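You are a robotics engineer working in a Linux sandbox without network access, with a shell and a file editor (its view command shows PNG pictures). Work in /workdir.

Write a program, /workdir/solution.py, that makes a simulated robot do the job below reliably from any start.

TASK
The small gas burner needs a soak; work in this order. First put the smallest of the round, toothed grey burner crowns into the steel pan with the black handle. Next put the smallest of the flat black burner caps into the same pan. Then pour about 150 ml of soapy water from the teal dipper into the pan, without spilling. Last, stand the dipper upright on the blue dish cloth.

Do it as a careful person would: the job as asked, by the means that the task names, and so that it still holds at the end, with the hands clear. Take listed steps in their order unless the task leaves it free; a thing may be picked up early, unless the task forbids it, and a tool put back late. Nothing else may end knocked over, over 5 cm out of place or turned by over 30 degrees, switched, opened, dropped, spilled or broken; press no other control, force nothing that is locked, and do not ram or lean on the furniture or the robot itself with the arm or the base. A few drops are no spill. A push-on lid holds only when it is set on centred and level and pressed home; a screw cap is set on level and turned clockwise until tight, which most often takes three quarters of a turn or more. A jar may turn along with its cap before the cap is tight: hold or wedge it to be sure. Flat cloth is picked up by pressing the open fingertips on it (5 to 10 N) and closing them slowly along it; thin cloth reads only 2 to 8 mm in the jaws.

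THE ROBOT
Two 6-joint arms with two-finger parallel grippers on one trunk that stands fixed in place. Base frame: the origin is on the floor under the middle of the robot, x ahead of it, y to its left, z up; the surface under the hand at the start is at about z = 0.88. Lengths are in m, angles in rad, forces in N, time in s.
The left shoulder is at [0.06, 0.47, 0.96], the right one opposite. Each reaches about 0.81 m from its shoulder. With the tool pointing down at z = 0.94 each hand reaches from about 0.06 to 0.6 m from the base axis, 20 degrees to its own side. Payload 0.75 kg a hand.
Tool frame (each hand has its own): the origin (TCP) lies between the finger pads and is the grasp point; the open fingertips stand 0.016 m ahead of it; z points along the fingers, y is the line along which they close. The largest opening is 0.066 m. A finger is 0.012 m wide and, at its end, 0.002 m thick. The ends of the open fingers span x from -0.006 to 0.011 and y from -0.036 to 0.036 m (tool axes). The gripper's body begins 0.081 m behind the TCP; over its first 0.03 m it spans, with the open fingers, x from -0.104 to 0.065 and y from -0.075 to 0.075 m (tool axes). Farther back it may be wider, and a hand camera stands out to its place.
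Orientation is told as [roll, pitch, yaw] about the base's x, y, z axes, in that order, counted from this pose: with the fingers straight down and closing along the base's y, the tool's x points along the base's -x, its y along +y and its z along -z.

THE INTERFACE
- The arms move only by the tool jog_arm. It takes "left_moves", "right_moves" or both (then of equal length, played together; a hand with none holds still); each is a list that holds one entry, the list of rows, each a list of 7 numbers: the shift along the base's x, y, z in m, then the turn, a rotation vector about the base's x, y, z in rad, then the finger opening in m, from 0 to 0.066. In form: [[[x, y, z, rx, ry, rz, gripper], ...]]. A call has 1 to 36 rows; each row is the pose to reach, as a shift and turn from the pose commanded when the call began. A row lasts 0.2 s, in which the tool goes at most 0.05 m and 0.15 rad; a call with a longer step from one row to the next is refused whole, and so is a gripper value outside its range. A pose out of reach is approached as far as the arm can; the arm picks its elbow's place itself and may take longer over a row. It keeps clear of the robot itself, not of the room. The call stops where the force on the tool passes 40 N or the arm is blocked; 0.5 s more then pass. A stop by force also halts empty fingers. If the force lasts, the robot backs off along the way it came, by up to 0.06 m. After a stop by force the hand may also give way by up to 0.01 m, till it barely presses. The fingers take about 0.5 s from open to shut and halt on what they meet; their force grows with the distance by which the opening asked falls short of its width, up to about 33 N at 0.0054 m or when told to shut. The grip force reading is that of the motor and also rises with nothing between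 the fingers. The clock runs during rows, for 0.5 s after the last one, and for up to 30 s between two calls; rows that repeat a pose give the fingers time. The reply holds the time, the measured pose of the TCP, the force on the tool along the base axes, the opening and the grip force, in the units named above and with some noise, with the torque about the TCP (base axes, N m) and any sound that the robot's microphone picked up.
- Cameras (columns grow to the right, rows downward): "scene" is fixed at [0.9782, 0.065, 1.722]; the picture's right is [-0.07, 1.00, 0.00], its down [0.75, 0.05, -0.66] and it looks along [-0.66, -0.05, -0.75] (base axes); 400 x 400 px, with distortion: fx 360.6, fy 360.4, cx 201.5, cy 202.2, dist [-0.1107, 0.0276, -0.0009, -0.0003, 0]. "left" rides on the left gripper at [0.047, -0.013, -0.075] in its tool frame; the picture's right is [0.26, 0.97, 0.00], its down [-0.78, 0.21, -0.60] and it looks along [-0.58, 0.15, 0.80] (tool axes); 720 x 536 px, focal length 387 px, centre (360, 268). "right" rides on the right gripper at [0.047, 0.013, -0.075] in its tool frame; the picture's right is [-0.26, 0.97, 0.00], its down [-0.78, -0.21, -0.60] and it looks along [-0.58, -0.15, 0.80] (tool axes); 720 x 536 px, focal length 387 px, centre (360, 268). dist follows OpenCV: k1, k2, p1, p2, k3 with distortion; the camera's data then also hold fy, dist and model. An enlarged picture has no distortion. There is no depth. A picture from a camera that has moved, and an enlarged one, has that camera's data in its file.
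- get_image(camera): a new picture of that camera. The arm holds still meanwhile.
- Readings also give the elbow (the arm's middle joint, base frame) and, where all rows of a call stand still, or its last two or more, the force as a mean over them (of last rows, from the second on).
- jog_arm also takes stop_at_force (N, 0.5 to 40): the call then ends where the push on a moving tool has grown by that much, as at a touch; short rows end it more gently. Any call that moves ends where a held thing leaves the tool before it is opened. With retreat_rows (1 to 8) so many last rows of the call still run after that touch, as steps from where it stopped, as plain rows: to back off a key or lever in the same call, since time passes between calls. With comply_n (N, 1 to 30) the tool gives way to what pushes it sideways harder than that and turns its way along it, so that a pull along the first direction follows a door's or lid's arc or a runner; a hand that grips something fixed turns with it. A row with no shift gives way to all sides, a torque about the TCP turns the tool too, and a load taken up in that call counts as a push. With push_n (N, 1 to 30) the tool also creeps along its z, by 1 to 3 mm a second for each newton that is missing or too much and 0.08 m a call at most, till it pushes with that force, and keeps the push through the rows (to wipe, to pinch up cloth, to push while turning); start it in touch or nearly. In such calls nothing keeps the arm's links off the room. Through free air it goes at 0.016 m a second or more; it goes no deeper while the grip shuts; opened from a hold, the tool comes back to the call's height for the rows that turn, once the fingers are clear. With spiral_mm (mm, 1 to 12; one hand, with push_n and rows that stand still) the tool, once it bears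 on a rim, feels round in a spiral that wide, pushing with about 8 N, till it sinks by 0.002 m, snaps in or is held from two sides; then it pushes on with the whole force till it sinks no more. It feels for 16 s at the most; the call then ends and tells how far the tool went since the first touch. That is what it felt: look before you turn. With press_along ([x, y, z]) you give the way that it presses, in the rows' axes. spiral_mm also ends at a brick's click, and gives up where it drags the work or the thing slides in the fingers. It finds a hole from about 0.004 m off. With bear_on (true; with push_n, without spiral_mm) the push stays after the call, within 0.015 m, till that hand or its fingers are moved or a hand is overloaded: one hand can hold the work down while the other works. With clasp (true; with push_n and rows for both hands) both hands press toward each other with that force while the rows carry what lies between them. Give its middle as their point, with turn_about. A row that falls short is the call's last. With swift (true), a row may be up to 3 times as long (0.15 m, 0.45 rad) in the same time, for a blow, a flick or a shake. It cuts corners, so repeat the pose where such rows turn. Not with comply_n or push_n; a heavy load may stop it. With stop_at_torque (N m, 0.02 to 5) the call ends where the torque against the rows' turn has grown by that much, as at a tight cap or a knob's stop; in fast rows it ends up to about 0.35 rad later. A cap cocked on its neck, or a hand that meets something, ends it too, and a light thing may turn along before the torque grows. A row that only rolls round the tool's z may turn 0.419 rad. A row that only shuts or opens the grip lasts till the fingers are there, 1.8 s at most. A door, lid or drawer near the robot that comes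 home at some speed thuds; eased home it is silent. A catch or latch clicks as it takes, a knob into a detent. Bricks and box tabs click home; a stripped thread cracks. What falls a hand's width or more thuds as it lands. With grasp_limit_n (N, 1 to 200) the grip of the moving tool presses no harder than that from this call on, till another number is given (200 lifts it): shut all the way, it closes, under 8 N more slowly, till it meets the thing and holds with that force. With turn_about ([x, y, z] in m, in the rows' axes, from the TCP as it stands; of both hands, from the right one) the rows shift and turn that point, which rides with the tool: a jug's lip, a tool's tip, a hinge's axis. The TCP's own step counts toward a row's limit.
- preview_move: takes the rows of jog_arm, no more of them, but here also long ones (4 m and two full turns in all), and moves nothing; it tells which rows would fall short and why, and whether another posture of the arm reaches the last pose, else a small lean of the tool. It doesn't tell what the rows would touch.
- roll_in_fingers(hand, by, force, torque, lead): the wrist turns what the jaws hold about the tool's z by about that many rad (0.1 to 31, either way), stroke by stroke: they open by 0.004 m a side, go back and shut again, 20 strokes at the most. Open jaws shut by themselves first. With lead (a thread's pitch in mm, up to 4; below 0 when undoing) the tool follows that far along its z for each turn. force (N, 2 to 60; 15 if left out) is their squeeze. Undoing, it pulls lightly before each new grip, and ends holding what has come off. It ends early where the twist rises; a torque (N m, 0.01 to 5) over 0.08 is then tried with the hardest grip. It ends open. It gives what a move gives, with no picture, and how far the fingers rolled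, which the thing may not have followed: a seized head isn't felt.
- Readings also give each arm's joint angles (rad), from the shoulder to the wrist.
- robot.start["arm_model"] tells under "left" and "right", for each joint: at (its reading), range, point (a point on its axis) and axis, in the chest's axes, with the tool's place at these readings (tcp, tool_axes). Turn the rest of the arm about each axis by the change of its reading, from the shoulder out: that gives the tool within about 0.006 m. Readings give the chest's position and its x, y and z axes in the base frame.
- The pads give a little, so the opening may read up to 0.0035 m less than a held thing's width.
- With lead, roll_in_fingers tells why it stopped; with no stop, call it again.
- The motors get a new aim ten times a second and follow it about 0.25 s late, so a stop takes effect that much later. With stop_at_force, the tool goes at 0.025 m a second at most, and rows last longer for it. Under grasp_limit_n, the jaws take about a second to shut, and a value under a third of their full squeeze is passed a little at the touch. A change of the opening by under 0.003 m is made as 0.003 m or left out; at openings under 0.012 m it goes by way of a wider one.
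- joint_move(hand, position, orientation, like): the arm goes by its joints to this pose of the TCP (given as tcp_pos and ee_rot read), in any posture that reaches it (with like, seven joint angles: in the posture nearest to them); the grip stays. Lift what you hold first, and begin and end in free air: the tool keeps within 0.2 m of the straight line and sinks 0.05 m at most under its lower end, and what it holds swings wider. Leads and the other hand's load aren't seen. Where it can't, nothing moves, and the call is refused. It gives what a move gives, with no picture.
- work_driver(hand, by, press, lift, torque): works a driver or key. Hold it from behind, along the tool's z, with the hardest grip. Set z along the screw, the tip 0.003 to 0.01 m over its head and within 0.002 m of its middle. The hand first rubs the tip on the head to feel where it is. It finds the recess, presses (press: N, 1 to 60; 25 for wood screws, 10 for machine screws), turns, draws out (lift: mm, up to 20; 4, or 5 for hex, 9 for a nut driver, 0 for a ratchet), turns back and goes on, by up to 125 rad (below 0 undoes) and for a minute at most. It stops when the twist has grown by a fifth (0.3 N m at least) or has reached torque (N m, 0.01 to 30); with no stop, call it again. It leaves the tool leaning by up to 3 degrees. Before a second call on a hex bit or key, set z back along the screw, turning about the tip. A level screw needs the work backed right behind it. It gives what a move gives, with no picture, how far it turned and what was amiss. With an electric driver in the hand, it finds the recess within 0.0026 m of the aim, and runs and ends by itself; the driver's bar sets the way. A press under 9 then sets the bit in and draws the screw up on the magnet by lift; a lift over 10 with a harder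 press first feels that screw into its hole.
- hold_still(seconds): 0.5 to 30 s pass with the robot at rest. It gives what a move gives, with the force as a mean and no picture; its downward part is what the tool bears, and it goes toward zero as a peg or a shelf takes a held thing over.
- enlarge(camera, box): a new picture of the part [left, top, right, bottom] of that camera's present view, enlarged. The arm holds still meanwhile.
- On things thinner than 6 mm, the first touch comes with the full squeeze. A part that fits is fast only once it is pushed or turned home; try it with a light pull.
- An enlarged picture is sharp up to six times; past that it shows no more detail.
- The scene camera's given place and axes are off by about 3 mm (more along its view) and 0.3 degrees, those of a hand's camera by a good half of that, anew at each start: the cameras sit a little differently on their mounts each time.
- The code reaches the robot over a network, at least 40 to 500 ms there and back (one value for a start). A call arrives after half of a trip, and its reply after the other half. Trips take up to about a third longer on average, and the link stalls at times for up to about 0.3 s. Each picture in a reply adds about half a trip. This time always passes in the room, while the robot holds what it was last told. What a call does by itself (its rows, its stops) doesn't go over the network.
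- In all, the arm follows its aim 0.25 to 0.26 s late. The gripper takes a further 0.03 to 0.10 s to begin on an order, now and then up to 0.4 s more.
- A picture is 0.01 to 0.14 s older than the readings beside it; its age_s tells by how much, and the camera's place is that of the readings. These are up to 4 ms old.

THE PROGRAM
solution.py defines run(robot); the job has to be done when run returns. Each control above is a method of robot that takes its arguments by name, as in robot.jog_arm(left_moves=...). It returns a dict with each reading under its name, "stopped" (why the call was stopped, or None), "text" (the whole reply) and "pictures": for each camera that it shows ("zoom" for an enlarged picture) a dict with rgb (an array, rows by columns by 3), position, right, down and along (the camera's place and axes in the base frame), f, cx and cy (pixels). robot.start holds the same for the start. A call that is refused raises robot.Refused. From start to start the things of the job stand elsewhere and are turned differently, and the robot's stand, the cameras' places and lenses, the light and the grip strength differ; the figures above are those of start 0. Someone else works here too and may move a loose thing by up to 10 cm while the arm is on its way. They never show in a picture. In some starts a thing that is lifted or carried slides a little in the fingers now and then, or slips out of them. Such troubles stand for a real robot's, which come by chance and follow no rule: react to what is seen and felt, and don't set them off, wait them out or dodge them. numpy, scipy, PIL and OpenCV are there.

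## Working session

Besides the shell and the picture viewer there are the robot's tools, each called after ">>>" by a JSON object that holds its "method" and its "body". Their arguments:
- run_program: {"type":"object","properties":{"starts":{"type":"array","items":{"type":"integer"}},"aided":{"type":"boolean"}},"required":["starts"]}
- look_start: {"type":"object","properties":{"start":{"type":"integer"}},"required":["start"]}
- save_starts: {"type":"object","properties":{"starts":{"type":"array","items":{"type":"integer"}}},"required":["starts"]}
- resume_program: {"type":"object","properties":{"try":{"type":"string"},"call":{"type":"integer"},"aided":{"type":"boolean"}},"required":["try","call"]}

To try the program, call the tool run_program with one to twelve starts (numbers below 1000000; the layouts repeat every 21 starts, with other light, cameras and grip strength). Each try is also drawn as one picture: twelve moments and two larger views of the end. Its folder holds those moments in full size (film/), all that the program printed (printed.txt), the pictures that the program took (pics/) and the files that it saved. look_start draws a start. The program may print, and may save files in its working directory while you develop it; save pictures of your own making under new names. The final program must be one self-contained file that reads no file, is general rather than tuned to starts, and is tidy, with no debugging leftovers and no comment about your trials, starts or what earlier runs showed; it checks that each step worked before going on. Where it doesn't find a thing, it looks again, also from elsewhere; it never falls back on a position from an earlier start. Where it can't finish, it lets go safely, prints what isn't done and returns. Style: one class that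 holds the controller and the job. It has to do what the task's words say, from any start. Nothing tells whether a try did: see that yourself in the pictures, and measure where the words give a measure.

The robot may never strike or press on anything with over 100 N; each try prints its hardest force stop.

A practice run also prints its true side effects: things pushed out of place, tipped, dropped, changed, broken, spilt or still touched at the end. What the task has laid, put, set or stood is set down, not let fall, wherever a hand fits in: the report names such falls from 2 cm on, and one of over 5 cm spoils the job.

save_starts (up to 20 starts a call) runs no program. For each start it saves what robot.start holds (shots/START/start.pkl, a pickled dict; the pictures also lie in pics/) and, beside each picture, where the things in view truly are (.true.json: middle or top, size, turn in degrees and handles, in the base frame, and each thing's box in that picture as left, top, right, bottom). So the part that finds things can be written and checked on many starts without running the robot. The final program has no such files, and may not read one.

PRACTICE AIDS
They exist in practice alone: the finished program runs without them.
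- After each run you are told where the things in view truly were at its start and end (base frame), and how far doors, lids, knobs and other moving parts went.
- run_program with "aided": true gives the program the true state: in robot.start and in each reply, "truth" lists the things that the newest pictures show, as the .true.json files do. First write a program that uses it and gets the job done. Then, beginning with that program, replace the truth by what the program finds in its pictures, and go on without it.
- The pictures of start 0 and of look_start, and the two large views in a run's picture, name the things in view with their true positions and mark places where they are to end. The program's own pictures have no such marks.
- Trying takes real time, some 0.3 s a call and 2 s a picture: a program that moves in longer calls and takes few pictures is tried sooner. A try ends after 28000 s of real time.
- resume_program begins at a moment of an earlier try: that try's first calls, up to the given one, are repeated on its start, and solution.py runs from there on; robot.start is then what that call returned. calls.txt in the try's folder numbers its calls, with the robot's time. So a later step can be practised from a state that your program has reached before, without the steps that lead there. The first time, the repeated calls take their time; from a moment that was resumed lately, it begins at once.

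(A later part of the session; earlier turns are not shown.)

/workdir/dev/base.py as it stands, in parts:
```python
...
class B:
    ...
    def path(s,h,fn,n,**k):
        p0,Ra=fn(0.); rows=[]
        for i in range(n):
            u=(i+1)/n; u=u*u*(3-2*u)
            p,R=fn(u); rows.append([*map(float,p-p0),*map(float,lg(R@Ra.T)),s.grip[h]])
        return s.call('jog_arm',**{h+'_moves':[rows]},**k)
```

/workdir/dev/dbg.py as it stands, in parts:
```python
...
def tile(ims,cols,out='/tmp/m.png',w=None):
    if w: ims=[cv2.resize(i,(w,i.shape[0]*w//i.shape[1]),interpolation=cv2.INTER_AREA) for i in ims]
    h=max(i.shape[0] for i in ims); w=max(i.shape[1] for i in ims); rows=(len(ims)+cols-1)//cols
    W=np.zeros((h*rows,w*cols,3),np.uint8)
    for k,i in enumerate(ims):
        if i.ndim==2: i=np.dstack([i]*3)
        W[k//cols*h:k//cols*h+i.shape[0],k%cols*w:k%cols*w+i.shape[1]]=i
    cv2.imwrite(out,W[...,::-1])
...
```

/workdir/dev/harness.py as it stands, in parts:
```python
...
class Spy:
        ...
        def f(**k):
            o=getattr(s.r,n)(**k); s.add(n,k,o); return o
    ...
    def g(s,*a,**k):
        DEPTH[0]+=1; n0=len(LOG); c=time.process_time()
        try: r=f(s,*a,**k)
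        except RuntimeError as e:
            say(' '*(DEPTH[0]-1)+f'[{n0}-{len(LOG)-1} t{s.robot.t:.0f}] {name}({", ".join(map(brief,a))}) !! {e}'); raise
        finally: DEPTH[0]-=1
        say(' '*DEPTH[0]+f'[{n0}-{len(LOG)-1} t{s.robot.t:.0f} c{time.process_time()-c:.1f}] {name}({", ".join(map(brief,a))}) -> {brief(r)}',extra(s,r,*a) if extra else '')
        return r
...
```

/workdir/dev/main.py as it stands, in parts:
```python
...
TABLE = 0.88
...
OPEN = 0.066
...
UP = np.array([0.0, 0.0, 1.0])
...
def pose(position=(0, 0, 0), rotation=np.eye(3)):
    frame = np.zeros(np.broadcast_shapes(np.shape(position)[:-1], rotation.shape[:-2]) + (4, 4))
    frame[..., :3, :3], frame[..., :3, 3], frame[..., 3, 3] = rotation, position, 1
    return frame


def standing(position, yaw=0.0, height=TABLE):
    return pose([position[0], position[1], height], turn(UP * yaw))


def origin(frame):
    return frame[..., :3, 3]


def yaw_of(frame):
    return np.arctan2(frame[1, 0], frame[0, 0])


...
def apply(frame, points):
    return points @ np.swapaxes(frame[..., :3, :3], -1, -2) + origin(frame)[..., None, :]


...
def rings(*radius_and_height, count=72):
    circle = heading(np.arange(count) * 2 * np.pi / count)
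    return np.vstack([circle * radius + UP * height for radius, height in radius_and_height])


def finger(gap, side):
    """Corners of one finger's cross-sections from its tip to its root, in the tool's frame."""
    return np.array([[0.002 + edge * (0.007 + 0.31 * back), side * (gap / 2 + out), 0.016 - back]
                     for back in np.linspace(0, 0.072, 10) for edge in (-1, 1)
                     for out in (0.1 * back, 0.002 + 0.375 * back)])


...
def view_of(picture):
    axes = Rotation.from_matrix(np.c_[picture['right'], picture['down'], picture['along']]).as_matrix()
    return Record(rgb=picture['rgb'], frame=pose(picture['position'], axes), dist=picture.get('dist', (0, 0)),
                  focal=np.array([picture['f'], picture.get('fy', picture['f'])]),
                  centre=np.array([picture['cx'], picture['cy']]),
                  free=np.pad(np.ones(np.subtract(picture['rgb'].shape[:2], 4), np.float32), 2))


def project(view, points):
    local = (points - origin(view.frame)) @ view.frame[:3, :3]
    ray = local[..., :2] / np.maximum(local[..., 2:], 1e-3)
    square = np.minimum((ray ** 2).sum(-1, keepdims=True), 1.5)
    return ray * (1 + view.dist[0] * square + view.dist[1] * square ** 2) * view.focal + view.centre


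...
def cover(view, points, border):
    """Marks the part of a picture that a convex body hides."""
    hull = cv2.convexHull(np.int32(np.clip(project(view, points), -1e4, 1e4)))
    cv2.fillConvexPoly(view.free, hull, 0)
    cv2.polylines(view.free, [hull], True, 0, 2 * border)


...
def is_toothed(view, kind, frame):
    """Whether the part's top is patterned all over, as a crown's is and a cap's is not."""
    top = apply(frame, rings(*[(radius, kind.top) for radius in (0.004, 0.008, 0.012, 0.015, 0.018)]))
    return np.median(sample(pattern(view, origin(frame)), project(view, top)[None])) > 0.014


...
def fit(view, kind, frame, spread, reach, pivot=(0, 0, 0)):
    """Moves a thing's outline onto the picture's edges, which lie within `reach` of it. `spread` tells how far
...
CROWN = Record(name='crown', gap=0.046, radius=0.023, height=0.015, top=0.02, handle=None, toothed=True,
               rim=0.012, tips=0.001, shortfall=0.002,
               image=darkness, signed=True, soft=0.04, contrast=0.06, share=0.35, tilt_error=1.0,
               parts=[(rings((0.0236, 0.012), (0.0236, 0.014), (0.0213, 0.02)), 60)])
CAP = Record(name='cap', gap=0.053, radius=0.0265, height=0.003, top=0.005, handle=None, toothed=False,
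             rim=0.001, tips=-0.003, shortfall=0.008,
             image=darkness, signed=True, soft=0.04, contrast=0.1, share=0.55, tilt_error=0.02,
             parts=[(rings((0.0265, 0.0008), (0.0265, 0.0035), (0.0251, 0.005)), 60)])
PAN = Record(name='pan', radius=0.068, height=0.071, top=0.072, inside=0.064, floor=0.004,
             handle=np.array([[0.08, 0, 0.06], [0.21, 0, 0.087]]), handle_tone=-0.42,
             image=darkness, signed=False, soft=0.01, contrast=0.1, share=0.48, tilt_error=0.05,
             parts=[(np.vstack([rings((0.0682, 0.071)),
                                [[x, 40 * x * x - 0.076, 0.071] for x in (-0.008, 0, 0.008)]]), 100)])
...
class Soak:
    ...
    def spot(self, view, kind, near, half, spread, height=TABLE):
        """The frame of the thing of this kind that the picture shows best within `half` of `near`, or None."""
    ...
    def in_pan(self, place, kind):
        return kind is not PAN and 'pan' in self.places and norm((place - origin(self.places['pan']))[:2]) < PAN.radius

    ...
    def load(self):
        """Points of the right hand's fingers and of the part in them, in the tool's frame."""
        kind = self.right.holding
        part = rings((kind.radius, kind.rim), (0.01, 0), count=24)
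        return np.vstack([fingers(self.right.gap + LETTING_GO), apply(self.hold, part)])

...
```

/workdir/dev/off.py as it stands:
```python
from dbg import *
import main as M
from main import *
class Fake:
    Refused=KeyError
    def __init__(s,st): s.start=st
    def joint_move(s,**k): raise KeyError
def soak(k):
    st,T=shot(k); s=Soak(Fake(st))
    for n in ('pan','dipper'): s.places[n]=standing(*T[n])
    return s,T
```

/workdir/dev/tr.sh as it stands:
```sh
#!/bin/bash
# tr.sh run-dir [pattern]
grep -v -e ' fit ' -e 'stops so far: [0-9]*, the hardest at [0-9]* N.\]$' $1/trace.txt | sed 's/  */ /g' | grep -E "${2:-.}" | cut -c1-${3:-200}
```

```bash
cd /workdir/dev; cp main.py ../solution.py; ./tr.sh ../runs/046_start207 'gauge|tip\(|bring|>>' 200 | head -48
```

```text
[35-35 t61 c0.0] bring([..], 0.4) -> None D <[0.3002 0.2709 0.9714] y55 l0.2> tiltxy [ 0.1 -0.1] true tilt 2 yaw 55.0 foot [0.967, 1.071] low 0.9712 dH [ 6.7 12.2 -4.4] gap 0.0184
 [38-39 t66 c0.1] gauge(-0.6105) -> 561.5 poured 0 held_back -290
 [40-40 t70 c0.0] bring([..], 0.5) -> None D <[0.3029 0.269 0.9819] y55 l18.3> tiltxy [ 0.2 18.3] true tilt 18 yaw 54.0 foot [0.952, 1.102] low 0.9643 dH [ 6.9 12.9 -6.8] gap 0.0184
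 [43-44 t82 c0.0] bring([..], 0.1) -> None D <[0.3178 0.2612 0.9861] y56 l28.4> tiltxy [ 0.9 28.4] true tilt 28 yaw 54.0 foot [0.942, 1.115] low 0.9594 dH [ 6.4 14.9 -6.7] gap 0.0184
 [47-47 t93 c0.0] bring([..], 0.5) -> None D <[0.3031 0.2667 0.9812] y55 l18.0> tiltxy [-0.5 18. ] true tilt 18 yaw 54.0 foot [0.952, 1.098] low 0.9639 dH [ 6.8 13.2 -5.9] gap 0.0184
 [49-49 t99 c0.0] bring([..], 0.5) -> None D <[0.3006 0.2708 0.9718] y55 l0.5> tiltxy [ 0.3 -0.4] true tilt 5 yaw 54.0 foot [0.959, 1.078] low 0.9712 dH [ 7.7 12.1 -4.5] gap 0.0186
 [40-49 t99 c1.8] tip(-0.6105, 0.3162, 0.5325) -> None tipped 28.55
 [52-53 t104 c0.1] gauge(-0.6105) -> 470.4 poured 91 held_back 124
 [54-54 t108 c0.0] bring([..], 0.5) -> None D <[0.3039 0.2687 0.9845] y55 l24.2> tiltxy [ 0.5 24.2] true tilt 24 yaw 54.0 foot [0.947, 1.11] low 0.9615 dH [ 5. 14. -7.5] gap 0.0186
 [57-57 t116 c0.0] bring([..], 0.1) -> None D <[0.3312 0.2513 0.9775] y57 l25.8> tiltxy [ 1.8 25.7] true tilt 26 yaw 55.0 foot [0.936, 1.109] low 0.9532 dH [ 5. 14.4 -7.6] gap 0.0186
 [60-60 t126 c0.0] bring([..], 0.5) -> None D <[0.3053 0.2697 0.9827] y55 l24.8> tiltxy [ 0.3 24.8] true tilt 24 yaw 54.0 foot [0.944, 1.108] low 0.9592 dH [ 5. 14. -7.] gap 0.0186
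 [62-62 t133 c0.0] bring([..], 0.5) -> None D <[0.3004 0.2693 0.9738] y54 l0.9> tiltxy [-0.3 -0.9] true tilt 3 yaw 54.0 foot [0.969, 1.075] low 0.9729 dH [ 6.5 11.9 -5.9] gap 0.0186
 [54-62 t133 c1.6] tip(-0.6105, 0.4182, 0.5495) -> None tipped 25.58
 [65-66 t138 c0.1] gauge(-0.6105) -> 483.6 poured 78 held_back 82
 [67-67 t142 c0.0] bring([..], 0.5) -> None D <[0.3033 0.2673 0.982 ] y56 l21.1> tiltxy [ 0.1 21.1] true tilt 22 yaw 54.0 foot [0.948, 1.106] low 0.9618 dH [ 5.9 12.7 -7.2] gap 0.0186
 [70-70 t151 c0.0] bring([..], 0.1) -> None D <[0.3238 0.2577 0.978 ] y56 l25.0> tiltxy [ 1.8 25. ] true tilt 26 yaw 55.0 foot [0.937, 1.11] low 0.9543 dH [ 6. 14.1 -7.6] gap 0.0186
 [73-73 t161 c0.0] bring([..], 0.5) -> None D <[0.304 0.2675 0.9818] y55 l21.5> tiltxy [-0.3 21.5] true tilt 22 yaw 54.0 foot [0.948, 1.105] low 0.9613 dH [ 5.8 13.8 -7.6] gap 0.0186
 [75-75 t167 c0.0] bring([..], 0.5) -> None D <[0.3006 0.2695 0.9737] y55 l0.8> tiltxy [ 0. -0.8] true tilt 2 yaw 55.0 foot [0.97, 1.073] low 0.9729 dH [ 6.4 11.5 -5.3] gap 0.0186
 [67-75 t167 c1.6] tip(-0.6105, 0.3664, 0.5103) -> None tipped 24.74
 [78-79 t172 c0.1] gauge(-0.6105) -> 487.9 poured 74 held_back 70
 [80-80 t176 c0.0] bring([..], 0.5) -> None D <[0.3028 0.2676 0.9819] y56 l20.5> tiltxy [ 0.3 20.5] true tilt 21 yaw 54.0 foot [0.949, 1.106] low 0.9623 dH [ 5.7 13.3 -7.5] gap 0.0186
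 [83-83 t184 c0.0] bring([..], 0.1) -> None D <[0.324 0.2567 0.9775] y56 l24.6> tiltxy [ 0.9 24.6] true tilt 26 yaw 55.0 foot [0.939, 1.107] low 0.9541 dH [ 5.7 14.2 -7.9] gap 0.0186
 [86-86 t194 c0.0] bring([..], 0.5) -> None D <[0.3038 0.2697 0.9799] y55 l20.9> tiltxy [ 0.7 20.9] true tilt 22 yaw 54.0 foot [0.946, 1.105] low 0.9599 dH [ 6.1 13.4 -7. ] gap 0.0186
 [88-88 t200 c0.0] bring([..], 0.5) -> None D <[0.3008 0.2695 0.9736] y55 l0.7> tiltxy [-0.2 -0.6] true tilt 2 yaw 54.0 foot [0.971, 1.073] low 0.9729 dH [ 7.3 12.4 -5.9] gap 0.0186
 [80-88 t200 c1.5] tip(-0.6105, 0.3517, 0.4998) -> None tipped 24.58
 [91-92 t205 c0.1] gauge(-0.6105) -> 483.6 poured 78 held_back 63
 [93-93 t209 c0.0] bring([..], 0.5) -> None D <[0.3031 0.2692 0.9829] y56 l20.5> tiltxy [ 0.1 20.5] true tilt 22 yaw 54.0 foot [0.95, 1.105] low 0.9633 dH [ 5.8 13.5 -7. ] gap 0.0186
 [96-96 t217 c0.0] bring([..], 0.1) -> None D <[0.3225 0.26 0.978 ] y56 l24.4> tiltxy [ 1.6 24.4] true tilt 25 yaw 55.0 foot [0.939, 1.108] low 0.9549 dH [ 5.6 14.5 -6.6] gap 0.0186
 [99-99 t227 c0.0] bring([..], 0.5) -> None D <[0.3036 0.2659 0.9819] y55 l20.4> tiltxy [-0.4 20.4] true tilt 21 yaw 54.0 foot [0.95, 1.103] low 0.9624 dH [ 6.2 13.2 -7.2] gap 0.0186
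 [101-101 t234 c0.0] bring([..], 0.5) -> None D <[0.3015 0.2706 0.9727] y55 l0.4> tiltxy [ 0.3 -0.4] true tilt 3 yaw 54.0 foot [0.969, 1.073] low 0.9723 dH [ 6.7 11.9 -4.7] gap 0.0186
 [93-101 t234 c1.6] tip(-0.6105, 0.349, 0.4932) -> None tipped 24.26
 [104-105 t238 c0.1] gauge(-0.6105) -> 490.3 poured 71 held_back 64
 [106-106 t242 c0.0] bring([..], 0.5) -> None D <[0.3037 0.2697 0.9828] y55 l19.9> tiltxy [ 0.1 19.9] true tilt 21 yaw 54.0 foot [0.951, 1.107] low 0.9637 dH [ 6. 14. -7.8] gap 0.0186
 [109-109 t251 c0.0] bring([..], 0.1) -> None D <[0.325 0.2596 0.9775] y57 l24.1> tiltxy [ 1.8 24. ] true tilt 26 yaw 55.0 foot [0.937, 1.11] low 0.9547 dH [ 5.6 15.1 -7.4] gap 0.0186
 [112-112 t261 c0.0] bring([..], 0.5) -> None D <[0.3039 0.2682 0.9808] y55 l19.9> tiltxy [ 0. 19.9] true tilt 21 yaw 54.0 foot [0.948, 1.104] low 0.9617 dH [ 5.7 14.3 -7. ] gap 0.0186
 [114-114 t267 c0.0] bring([..], 0.5) -> None D <[0.3007 0.2683 0.9743] y55 l0.6> tiltxy [-0.1 -0.6] true tilt 2 yaw 54.0 foot [0.971, 1.074] low 0.9738 dH [ 7.1 12. -5.8] gap 0.0186
 [106-114 t267 c1.6] tip(-0.6105, 0.3435, 0.4939) -> None tipped 23.84
 [117-118 t271 c0.1] gauge(-0.6105) -> 481.4 poured 80 held_back 47
 [119-119 t276 c0.0] bring([..], 0.5) -> None D <[0.3032 0.2681 0.9845] y55 l20.0> tiltxy [ 0.1 20. ] true tilt 22 yaw 54.0 foot [0.951, 1.108] low 0.9654 dH [ 5.9 14.2 -7.2] gap 0.0186
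 [122-122 t284 c0.0] bring([..], 0.1) -> None D <[0.3238 0.2563 0.978 ] y56 l23.5> tiltxy [ 1. 23.5] true tilt 25 yaw 55.0 foot [0.939, 1.107] low 0.9557 dH [ 5. 15.5 -7.4] gap 0.0186
 [125-125 t294 c0.0] bring([..], 0.5) -> None D <[0.3038 0.2703 0.9794] y55 l20.3> tiltxy [ 0.4 20.2] true tilt 22 yaw 54.0 foot [0.946, 1.105] low 0.9601 dH [ 5.9 14.4 -7.6] gap 0.0186
 [127-127 t300 c0.0] bring([..], 0.5) -> None D <[0.3007 0.2692 0.973 ] y55 l0.3> tiltxy [-0.1 -0.3] true tilt 3 yaw 54.0 foot [0.969, 1.074] low 0.9727 dH [ 7.1 12.9 -6.3] gap 0.0186
 [119-127 t300 c1.6] tip(-0.6105, 0.3444, 0.4866) -> None tipped 23.43
 [130-131 t305 c0.1] gauge(-0.6105) -> 484 poured 77 held_back 42
 [132-132 t309 c0.0] bring([..], 0.5) -> None D <[0.3042 0.2693 0.9824] y55 l20.0> tiltxy [ 0.5 20. ] true tilt 21 yaw 54.0 foot [0.949, 1.108] low 0.9633 dH [ 6.5 15. -7.4] gap 0.0186
 [135-135 t317 c0.0] bring([..], 0.1) -> None D <[0.3235 0.2576 0.9766] y56 l23.7> tiltxy [ 1.7 23.6] true tilt 25 yaw 55.0 foot [0.937, 1.109] low 0.9542 dH [ 6.5 14.8 -7.4] gap 0.0186
 [138-138 t327 c0.0] bring([..], 0.5) -> None D <[0.3035 0.2692 0.9805] y55 l19.9> tiltxy [-0. 19.9] true tilt 21 yaw 54.0 foot [0.947, 1.104] low 0.9615 dH [ 6.6 14. -7.4] gap 0.0186
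 [140-140 t334 c0.0] bring([..], 0.5) -> None D <[0.302 0.2696 0.9737] y55 l0.6> tiltxy [-0. -0.6] true tilt 3 yaw 54.0 foot [0.969, 1.074] low 0.9731 dH [ 7.5 13.3 -5.4] gap 0.0186
```

```bash
cd /workdir/dev; for d in ../runs/0{29,30,35,36,37,38,45}_*; do n=$(grep -c hold_still $d/calls.txt); echo -n "$(( (n-1)/3 )) "; done; echo; python t56.py 029 030 035 036 044 2>&1 | tail -50 | cut -c1-220
```

```text
2 1 1 1 1 2 2 2 2 2 1 1 2 1 2 1 2 1 2 1 1 1 1 2 1 2 2 2 2 1 2 1 2 2 2 2 2 1 2 1 1 1 1 1 1 2 2 1 1 0 1 2 1 1 2 0 2 2 1 1 1 0 1 1 2 1 1 1 1 2 2 2 1 1 2 1 1 
029_start100 559 cmd 30.7 arm 30.3 seen 30.3 -> 128 hb 119 | cmd 31.5 arm 31.6 seen 31.5 -> 147 hb 123
029_start105 560 cmd 30.7 arm 30.8 seen 29.1 -> 126 hb 98 | cmd 30.3 arm 30.5 seen 30.2 -> 146 hb 99
029_start106 586 cmd 29.3 arm 29.4 seen 28.9 -> 134 hb 113 | cmd 29.7 arm 29.7 seen 29.6 -> 146 hb 114
029_start107 568 cmd 30.2 arm 30.2 seen 29.8 -> 132 hb 114 | cmd 30.7 arm 30.7 seen 30.3 -> 144 hb 111
029_start108 565 cmd 30.4 arm 30.3 seen 30.1 -> 133 hb 116 | cmd 31.0 arm 30.8 seen 30.7 -> 144 hb 117
029_start109 576 cmd 29.8 arm 29.6 seen 29.5 -> 133 hb 116 | cmd 30.4 arm 30.2 seen 30.2 -> 149 hb 113
030_start112 564 cmd 30.5 arm 30.3 seen 30.7 -> 124 hb 134 | cmd 32.1 arm 32.0 seen 31.3 -> 160 hb 110
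030_start114 567 cmd 30.3 arm 30.3 seen 29.8 -> 129 hb 116 | cmd 30.9 arm 30.9 seen 30.6 -> 139 hb 121
030_start116 570 cmd 30.1 arm 29.8 seen 29.3 -> 132 hb 107 | cmd 30.2 arm 30.0 seen 29.8 -> 151 hb 98
030_start118 565 cmd 30.4 arm 30.6 seen 30.0 -> 128 hb 119 | cmd 31.2 arm 31.2 seen 31.2 -> 150 hb 120
030_start123 561 cmd 30.6 arm 30.7 seen 30.7 -> 118 hb 137 | cmd 32.4 arm 32.3 seen 31.8 -> 145 hb 131
035_start131 562 cmd 30.6 arm 30.8 seen 30.4 -> 135 hb 115 | cmd 31.2 arm 31.1 seen 31.0 -> 140 hb 122
035_start132 560 cmd 30.6 arm 30.4 seen 29.7 -> 136 hb 101 | cmd 30.5 arm 30.2 seen 29.7 -> 147 hb 90
035_start133 561 cmd 30.6 arm 30.7 seen 27.7 -> 107 hb 93 | cmd 30.0 arm 30.4 seen 30.1 -> 151 hb 94
035_start134 563 cmd 30.5 arm 30.6 seen 30.3 -> 136 hb 116 | cmd 31.1 arm 31.0 seen 31.0 -> 143 hb 121
035_start136 566 cmd 30.3 arm 30.6 seen 30.6 -> 126 hb 134 | cmd 31.9 arm 32.4 seen 32.4 -> 171 hb 121
035_start138 562 cmd 30.5 arm 30.5 seen 30.2 -> 129 hb 118 | cmd 31.3 arm 31.0 seen 31.0 -> 148 hb 115
035_start139 565 cmd 30.4 arm 30.5 seen 30.1 -> 126 hb 122 | cmd 31.4 arm 31.4 seen 31.4 -> 151 hb 123
035_start140 564 cmd 30.4 arm 30.6 seen 29.8 -> 128 hb 115 | cmd 31.0 arm 31.3 seen 31.9 -> 154 hb 127
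035_start141 566 cmd 30.3 arm 30.5 seen 29.9 -> 127 hb 119 | cmd 31.1 arm 31.0 seen 30.5 -> 156 hb 101
036_start142 566 cmd 30.3 arm 30.1 seen 29.5 -> 126 hb 113 | cmd 30.7 arm 30.6 seen 30.7 -> 146 hb 115
036_start144 566 cmd 30.3 arm 30.1 seen 29.8 -> 121 hb 122 | cmd 31.1 arm 31.3 seen 31.1 -> 152 hb 115
036_start151 567 cmd 30.2 arm 30.1 seen 30.1 -> 134 hb 117 | cmd 30.8 arm 31.2 seen 30.7 -> 147 hb 116
036_start152 565 cmd 30.3 arm 30.3 seen 29.9 -> 126 hb 120 | cmd 31.0 arm 31.7 seen 31.2 -> 152 hb 118
044_start169 561 cmd 30.5 arm 30.4 seen 30.1 -> 125 hb 119 | cmd 31.2 arm 31.3 seen 31.4 -> 160 hb 110
044_start174 562 cmd 30.5 arm 30.7 seen 26.8 -> 93 hb 89 | cmd 29.6 arm 29.7 seen 29.5 -> 140 hb 94
1 54 poured 137.43333333333334 13.700337925002412
   cmd hb 116.2 13.7
   seen hb 109.5 12.2
   arm hb 117.7 13.2
2 26 poured 149.2423076923077 6.956356975232359
   cmd hb 115.6 10.2
   seen hb 113.1 10.7
   arm hb 116.4 10.0
[337.2965 318.2088 299.1513]
w seen 0 -11.6 16.1 64.0
w seen 0.3 -8.1 11.8 42.0
w seen 0.5 -5.8 9.4 28.0
w seen 0.7 -3.4 7.5 20.0
w seen 1 0.1 7.1 21.0
[ 93. 107. 118. 121. 124. 125. 126. 126. 126. 126. 126. 127. 128. 128. 128. 129. 129. 132. 132. 133. 133. 134. 134. 135. 136. 136. 137. 138. 138. 139. 139. 140. 140. 140. 140.
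 142. 142. 143. 144. 144. 145. 148. 148. 150. 150. 152. 152. 153. 154. 159. 161. 163. 164. 165.]
```

```bash
cd /workdir/dev; cat t64.py; python t64.py 029 030 035 036 2>&1 | tail -40 | cut -c1-250; ./tr.sh ../runs/036_start144 'follow|set_in_pan|grip\(right' 170 | tail -24
```

```text
import glob,pickle,os,sys,numpy as np
ok=[]
for d in sorted(glob.glob('/workdir/runs/*')):
    if not os.path.exists(d+'/log.pkl') or int(os.path.basename(d)[:3])<29: continue
    L=[x for x in pickle.load(open(d+'/log.pkl','rb')) if 'right_grip_force' in x[2]]
    cur=[]
    for n,k,o in L:
        g=o['right_finger_gap']
        if o['right_grip_force']>10 and .05<g<.055: cur.append((g*1e3,o['right_tcp_pos'][2],o['right_grip_force']))
        elif cur:
            c=np.array(cur); lost=g<.02; rel=' '.join(f'{x:.1f}' for x in c[:,0])
            if lost or np.ptp(c[:,0])>.55: print(os.path.basename(d),'LOST' if lost else 'ok  ',f'F{c[0,2]:.0f} dz{(o["right_tcp_pos"][2]-c[0,1])*1e3:.0f}',rel,(o.get('stopped') or '')[:22])
            if not lost: ok.append(c)
            cur=[]
print(len(ok),np.mean([c[:,0].mean() for c in ok]),np.mean([c[:,0].std() for c in ok]),np.percentile([c[0,2] for c in ok],[0,25,50,75,100]))
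029_start105 ok   F31 dz22 52.6 52.4 52.4 52.4 52.4 52.0 
029_start109 LOST F33 dz35 52.2 52.2 52.2 stopped in row 21 (rig
029_start111 LOST F22 dz33 52.6 52.6 stopped in row 27 (rig
030_start115 LOST F24 dz36 52.5 52.5 52.5 stopped in row 16 (rig
030_start120 LOST F27 dz18 52.5 stopped in row 6 (righ
032_start101 LOST F32 dz21 52.2 stopped in row 6 (righ
032_start101 LOST F33 dz21 52.5 stopped in row 6 (righ
032_start101 LOST F33 dz38 52.5 52.5 stopped in row 25 (rig
032_start115 ok   F24 dz26 52.8 52.8 52.8 52.8 52.8 52.2 52.2 
032_start48 LOST F33 dz93 52.5 52.5 52.5 52.5 stopped in row 11 (rig
035_start132 LOST F25 dz89 52.5 52.5 52.5 stopped in row 10 (rig
035_start134 LOST F33 dz36 52.5 52.5 52.5 52.2 52.2 stopped in row 6 (righ
035_start136 LOST F26 dz97 52.5 52.5 52.5 stopped in row 7 (righ
035_start139 LOST F33 dz91 52.6 52.4 51.9 stopped in row 9 (righ
036_start148 LOST F27 dz51 52.6 52.6 52.6 stopped in row 15 (rig
038_start167 ok   F33 dz17 52.6 52.6 52.6 52.0 52.0 52.0 52.0 52.0 
56 52.50850694444445 0.03384322968930768 [20.3 23.9 31.  32.8 33.6]
 [26-26 t48 c0.0] grip(right, 0.066) -> None gap 0.0661 F [0.2, 0.1, 1.7] z 1.0689
 [38-38 t66 c0.0] grip(right, 0) -> None gap 0.0462 F [-2.5, -1.2, 6.1] z 0.8988
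 [39-39 t68] follow at [ 0.3585 -0.2367 0.9205] miss [-0.4 -0.5 -3.3] q3 1.59 gap 0.0462
 [40-41 t78] follow at [ 0.4056 -0.1522 0.9274] miss [0.3 0.1 0.8] q3 1.26 gap 0.0462
 [43-43 t83] follow at [ 0.4362 -0.0113 0.9324] miss [ 1. -0.3 6.3] q3 0.73 gap 0.0462
 [44-44 t84] follow at [ 0.4357 -0.0076 0.9168] miss [-0.7 0.8 -4.3] q3 0.73 gap 0.0462
 [45-45 t86] follow at [ 0.4351 -0.0083 0.9199] miss [-1.3 0.2 -1.2] q3 0.72 gap 0.0462
 [46-46 t88] follow at [ 0.4364 -0.0072 0.9148] miss [0.1 1.3 8.7] q3 0.75 gap 0.0462
 [47-47 t89] follow at [ 0.4359 -0.0076 0.9031] miss [-0.5 0.8 -3. ] q3 0.78 gap 0.0462
 [48-48 t91] follow at [ 0.4348 -0.0082 0.9034] miss [-1.5 0.2 -2.7] q3 0.77 gap 0.0462
 [49-49 t93 c0.0] grip(right, 0.0522) -> None gap 0.0518 F [-4.3, -3.6, 3.1] z 0.9035
 [40-50 t97 c1.2] set_in_pan(crown) -> None 
 [51-51 t99 c0.0] grip(right, 0.066) -> None gap 0.0661 F [13.6, 15.0, 1.8] z 1.0050
 [56-56 t114 c0.0] grip(right, 0.066) -> None gap 0.0661 F [16.4, 18.5, 7.4] z 1.0705
 [69-69 t134 c0.0] grip(right, 0) -> None gap 0.0524 F [3.2, -0.3, 11.6] z 0.8951
 [70-70 t136] follow at [ 0.4359 -0.2064 0.913 ] miss [-1.4 1.9 -7.1] q3 1.18 gap 0.0524
 [71-72 t148] follow at [ 0.4461 -0.17 0.9297] miss [ 1.1 -0.3 0.5] q3 1.06 gap 0.0524
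 [74-74 t152] follow at [ 0.4388 -0.0109 0.9416] miss [-0.4 0.2 -0.2] q3 0.75 gap 0.0524
 [75-75 t154] follow at [ 0.4581 -0.0059 0.9369] miss [ 0.5 -1.6 0.1] q3 0.58 gap 0.0524
 [76-76 t156] follow at [ 0.4588 -0.0043 0.9243] miss [ 1.2 -0. 2.5] q3 0.63 gap 0.0524
 [77-77 t158 c0.0] grip(right, 0.0584) -> None gap 0.0585 F [-10.2, -12.6, -1.0] z 0.9211
 [71-78 t162 c1.1] set_in_pan(cap) -> None 
 [79-79 t164 c0.0] grip(right, 0.066) -> None gap 0.0661 F [-0.6, -3.0, -8.5] z 1.0248
```

```bash
cd /workdir/dev; cat dbg.py | head -60; cat ../runs/045_start207/pics/134_right.json; cat ed.py; cat inpan.py
```

```text
import pickle,glob,json,sys
sys.path.insert(0,'/workdir/dev')
import numpy as np,cv2
np.set_printoptions(precision=4,suppress=True,linewidth=180)
def logs(pat):
    for f in sorted(glob.glob(f'/workdir/runs/{pat}/log.pkl')): yield f.split('/')[-2],pickle.load(open(f,'rb'))
def tile(ims,cols,out='/tmp/m.png',w=None):
    if w: ims=[cv2.resize(i,(w,i.shape[0]*w//i.shape[1]),interpolation=cv2.INTER_AREA) for i in ims]
    h=max(i.shape[0] for i in ims); w=max(i.shape[1] for i in ims); rows=(len(ims)+cols-1)//cols
    W=np.zeros((h*rows,w*cols,3),np.uint8)
    for k,i in enumerate(ims):
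        if i.ndim==2: i=np.dstack([i]*3)
        W[k//cols*h:k//cols*h+i.shape[0],k%cols*w:k%cols*w+i.shape[1]]=i
    cv2.imwrite(out,W[...,::-1])
def dots(im,uv,col,k=1):
    for u in np.reshape(uv,(-1,2)):
        if np.all(np.abs(u)<5000): cv2.circle(im,(int(u[0]*k),int(u[1]*k)),1,col,-1)
def label(im,t,row=0): cv2.putText(im,str(t),(3,14+16*row),0,.5,(255,0,0),1)
def hd(a): return np.array([np.cos(a),np.sin(a),0])
def true_things(truth):
    T={t['name']:t for t in truth}; o={}
    for n,k,d in [('milk pan','pan',.16),('water dipper','dipper',.135)]:
        if n in T:
            t=T[n]; y=np.radians(t['yaw']); P=np.array(t['handles'][0])-d*hd(y); P[2]=.88; o[k]=(P,y)
    for n,k in [('small burner cap','cap'),('small burner crown','crown'),('dish cloth','cloth')]:
        if n in T: P=np.array(T[n]['centre']); P[2]=.88; o[k]=(P,0.)
    return o
def shot(s):
    st=pickle.load(open(f'/workdir/shots/{s}/start.pkl','rb'))
    return st,true_things(json.load(open(f'/workdir/shots/{s}/pics/000_scene.true.json'))['things'])
def unpack(p):
    if p.get('rgb') is None: p=dict(p,rgb=cv2.imdecode(p['jpg'],1))
    return p
{"position": [0.3438, -0.102, 1.1464], "right": [-0.553, 0.8331, -0.0063], "down": [0.5976, 0.4019, 0.6939], "along": [0.5807, 0.3799, -0.7201], "f": 387.4, "cx": 360.0, "cy": 268.0, "age_s": 0.122}def edit(*pairs,path='/workdir/dev/main.py'):
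    s=open(path).read()
    for a,b in pairs:
        assert s.count(a)==1,(s.count(a),a)
        s=s.replace(a,b)
    open(path,'w').write(s)
def swap(start,end,new,path='/workdir/dev/main.py'):
    s=open(path).read(); assert s.count(start)==1,(s.count(start),start)
    a=s.index(start); b=s.index(end,a+1)
    open(path,'w').write(s[:a]+new+s[b:])
# inpan.py runs... : the last look into the pan, turned so that base x points down
from off import *
import sys,glob,re
ims=[]
for d in sorted(sum([glob.glob(f'/workdir/runs/{p}*') for p in sys.argv[1:]],[])):
    L=pickle.load(open(d+'/log.pkl','rb')); F=pickle.load(open(d+'/fits.pkl','rb')); T=open(d+'/trace.txt').read()
    ns=[int(m) for m in re.findall(r'\[\d+-(\d+) t\d+ c[\d.]+\] lies_in_pan\(cap\) -> True',T)]
    if not ns: continue
    n=ns[-1]; v=view_of(unpack(L[n][2]['pictures']['right'])); v.frame=[f for f in F if f[0]==n][0][2]
    pan=origin([f for f in F if f[1]=='pan' and f[0]<n and f[5]>.5][-1][4])
    g=level_grid(pan,.895,.075,.0004); im=sample(v.rgb,project(v,g)); im=np.uint8(255*(im/255)**.7)
    az=re.findall(r'plan_pour\(\) -> (\S+)',T); az=float(az[-1]) if az else 0
    for t,c in ((-.024,(255,0,0)),(.04,(0,255,0))):
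        p=(heading(az)*t+.075)/.0004; cv2.circle(im,(int(p[1]),int(p[0])),4,c,-1)
    label(im,d[-12:]); ims.append(im)
tile(ims,min(8,len(ims)),w=230)
```

```bash
cd /workdir/dev; cat > t65.py <<'E'
from off import *
import glob,os,json,sys
from multiprocessing import Pool
def one(f):
    s,_=soak(0); s.places.clear()
    pic=json.load(open(f[:-4]+'.json')); pic['rgb']=cv2.imread(f)[...,::-1].copy(); v=view_of(pic)
    tool=v.frame@inv(s.right.mount)
    for side in (-1,1): cover(v,apply(tool,finger(OPEN,side)),12)
    near=apply(tool,np.array([[0.03-.08,0,.2]]))[0]; near[2]=TABLE
    pan=s.spot(v,PAN,near,.12,(.01,.01,.015,.07,.07,.05))
    if pan is None: return None
    pan,_=fit(v,PAN,pan,(.01,.01,.015,.02,.02,.05),.003)
    P=standing(origin(pan),yaw_of(pan)); v.frame=pose(origin(P)-origin(pan)+ (P[:3,2]-pan[:3,2])*PAN.top)@v.frame
    return f,v,P
if __name__=='__main__':
    fs=[]
    for d in sorted(sum([glob.glob(f'/workdir/runs/{p}_*') for p in ('029','030','035','036','037','038','045')],[])):
        ns={int(os.path.basename(f)[:3]) for f in glob.glob(d+'/pics/*_right.png')}
        fs+=[f'{d}/pics/{n:03d}_right.png' for n in sorted(ns) if n-1 in ns and n>1]
    print(len(fs))
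    with Pool(4) as p: R=[r for r in p.map(one,fs) if r]
    pickle.dump(R,open('/tmp/inpan.pkl','wb')); print(len(R))
E
nproc; time python t65.py
```

```text
2
223
133
real	0m32.625s
user	1m0.419s
sys	0m2.396s
```

```bash
cd /workdir/dev; cat > t66.py <<'E'
from off import *
import sys
R=pickle.load(open('/tmp/inpan.pkl','rb')); s,_=soak(0); ims=[]
_fit=M.fit; got=[]
def spy(view,kind,frame,*a):
    r=_fit(view,kind,frame,*a); got.append((r[1],is_toothed(view,kind,r[0])==kind.toothed,r[0])); return r
M.fit=spy
spread=(0.01,0.01,0.008,0.15,0.15,0.05)
rows=[]
for f,v,P in R:
    s.places={'pan':P}; res=[]
    for mask in (0,1):
        w=Record(**vars(v)); w.free=v.free.copy()
        if mask:
            o=Record(**vars(v)); o.free=np.ones_like(v.free); cover(o,apply(P,rings((PAN.inside-.002,PAN.top))),1); w.free*=1-o.free
        for kind in (CAP,CROWN):
            got.clear(); s.spot(w,kind,origin(P),.045,spread,TABLE+PAN.floor)
            res.append(max([g[0] for g in got if g[1] and s.in_pan(origin(g[2]),kind)],default=0))
    c=project(v,origin(P)+UP*.03).astype(int); im=cv2.copyMakeBorder(v.rgb,200,200,200,200,0)[c[1]+80:c[1]+320,c[0]+80:c[0]+320]
    im=cv2.resize(im,(130,130),interpolation=cv2.INTER_AREA); cv2.putText(im,f'{res[0]:.2f} {res[2]:.2f}',(2,12),0,.45,(255,0,0),1);cv2.putText(im,f'{res[1]:.2f} {res[3]:.2f}',(2,126),0,.45,(0,0,255),1)
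    rows.append((res[2],im,f,res))
rows.sort(key=lambda r:r[0]); tile([r[1] for r in rows],13)
E
python t66.py
```

```text
(no output)
```

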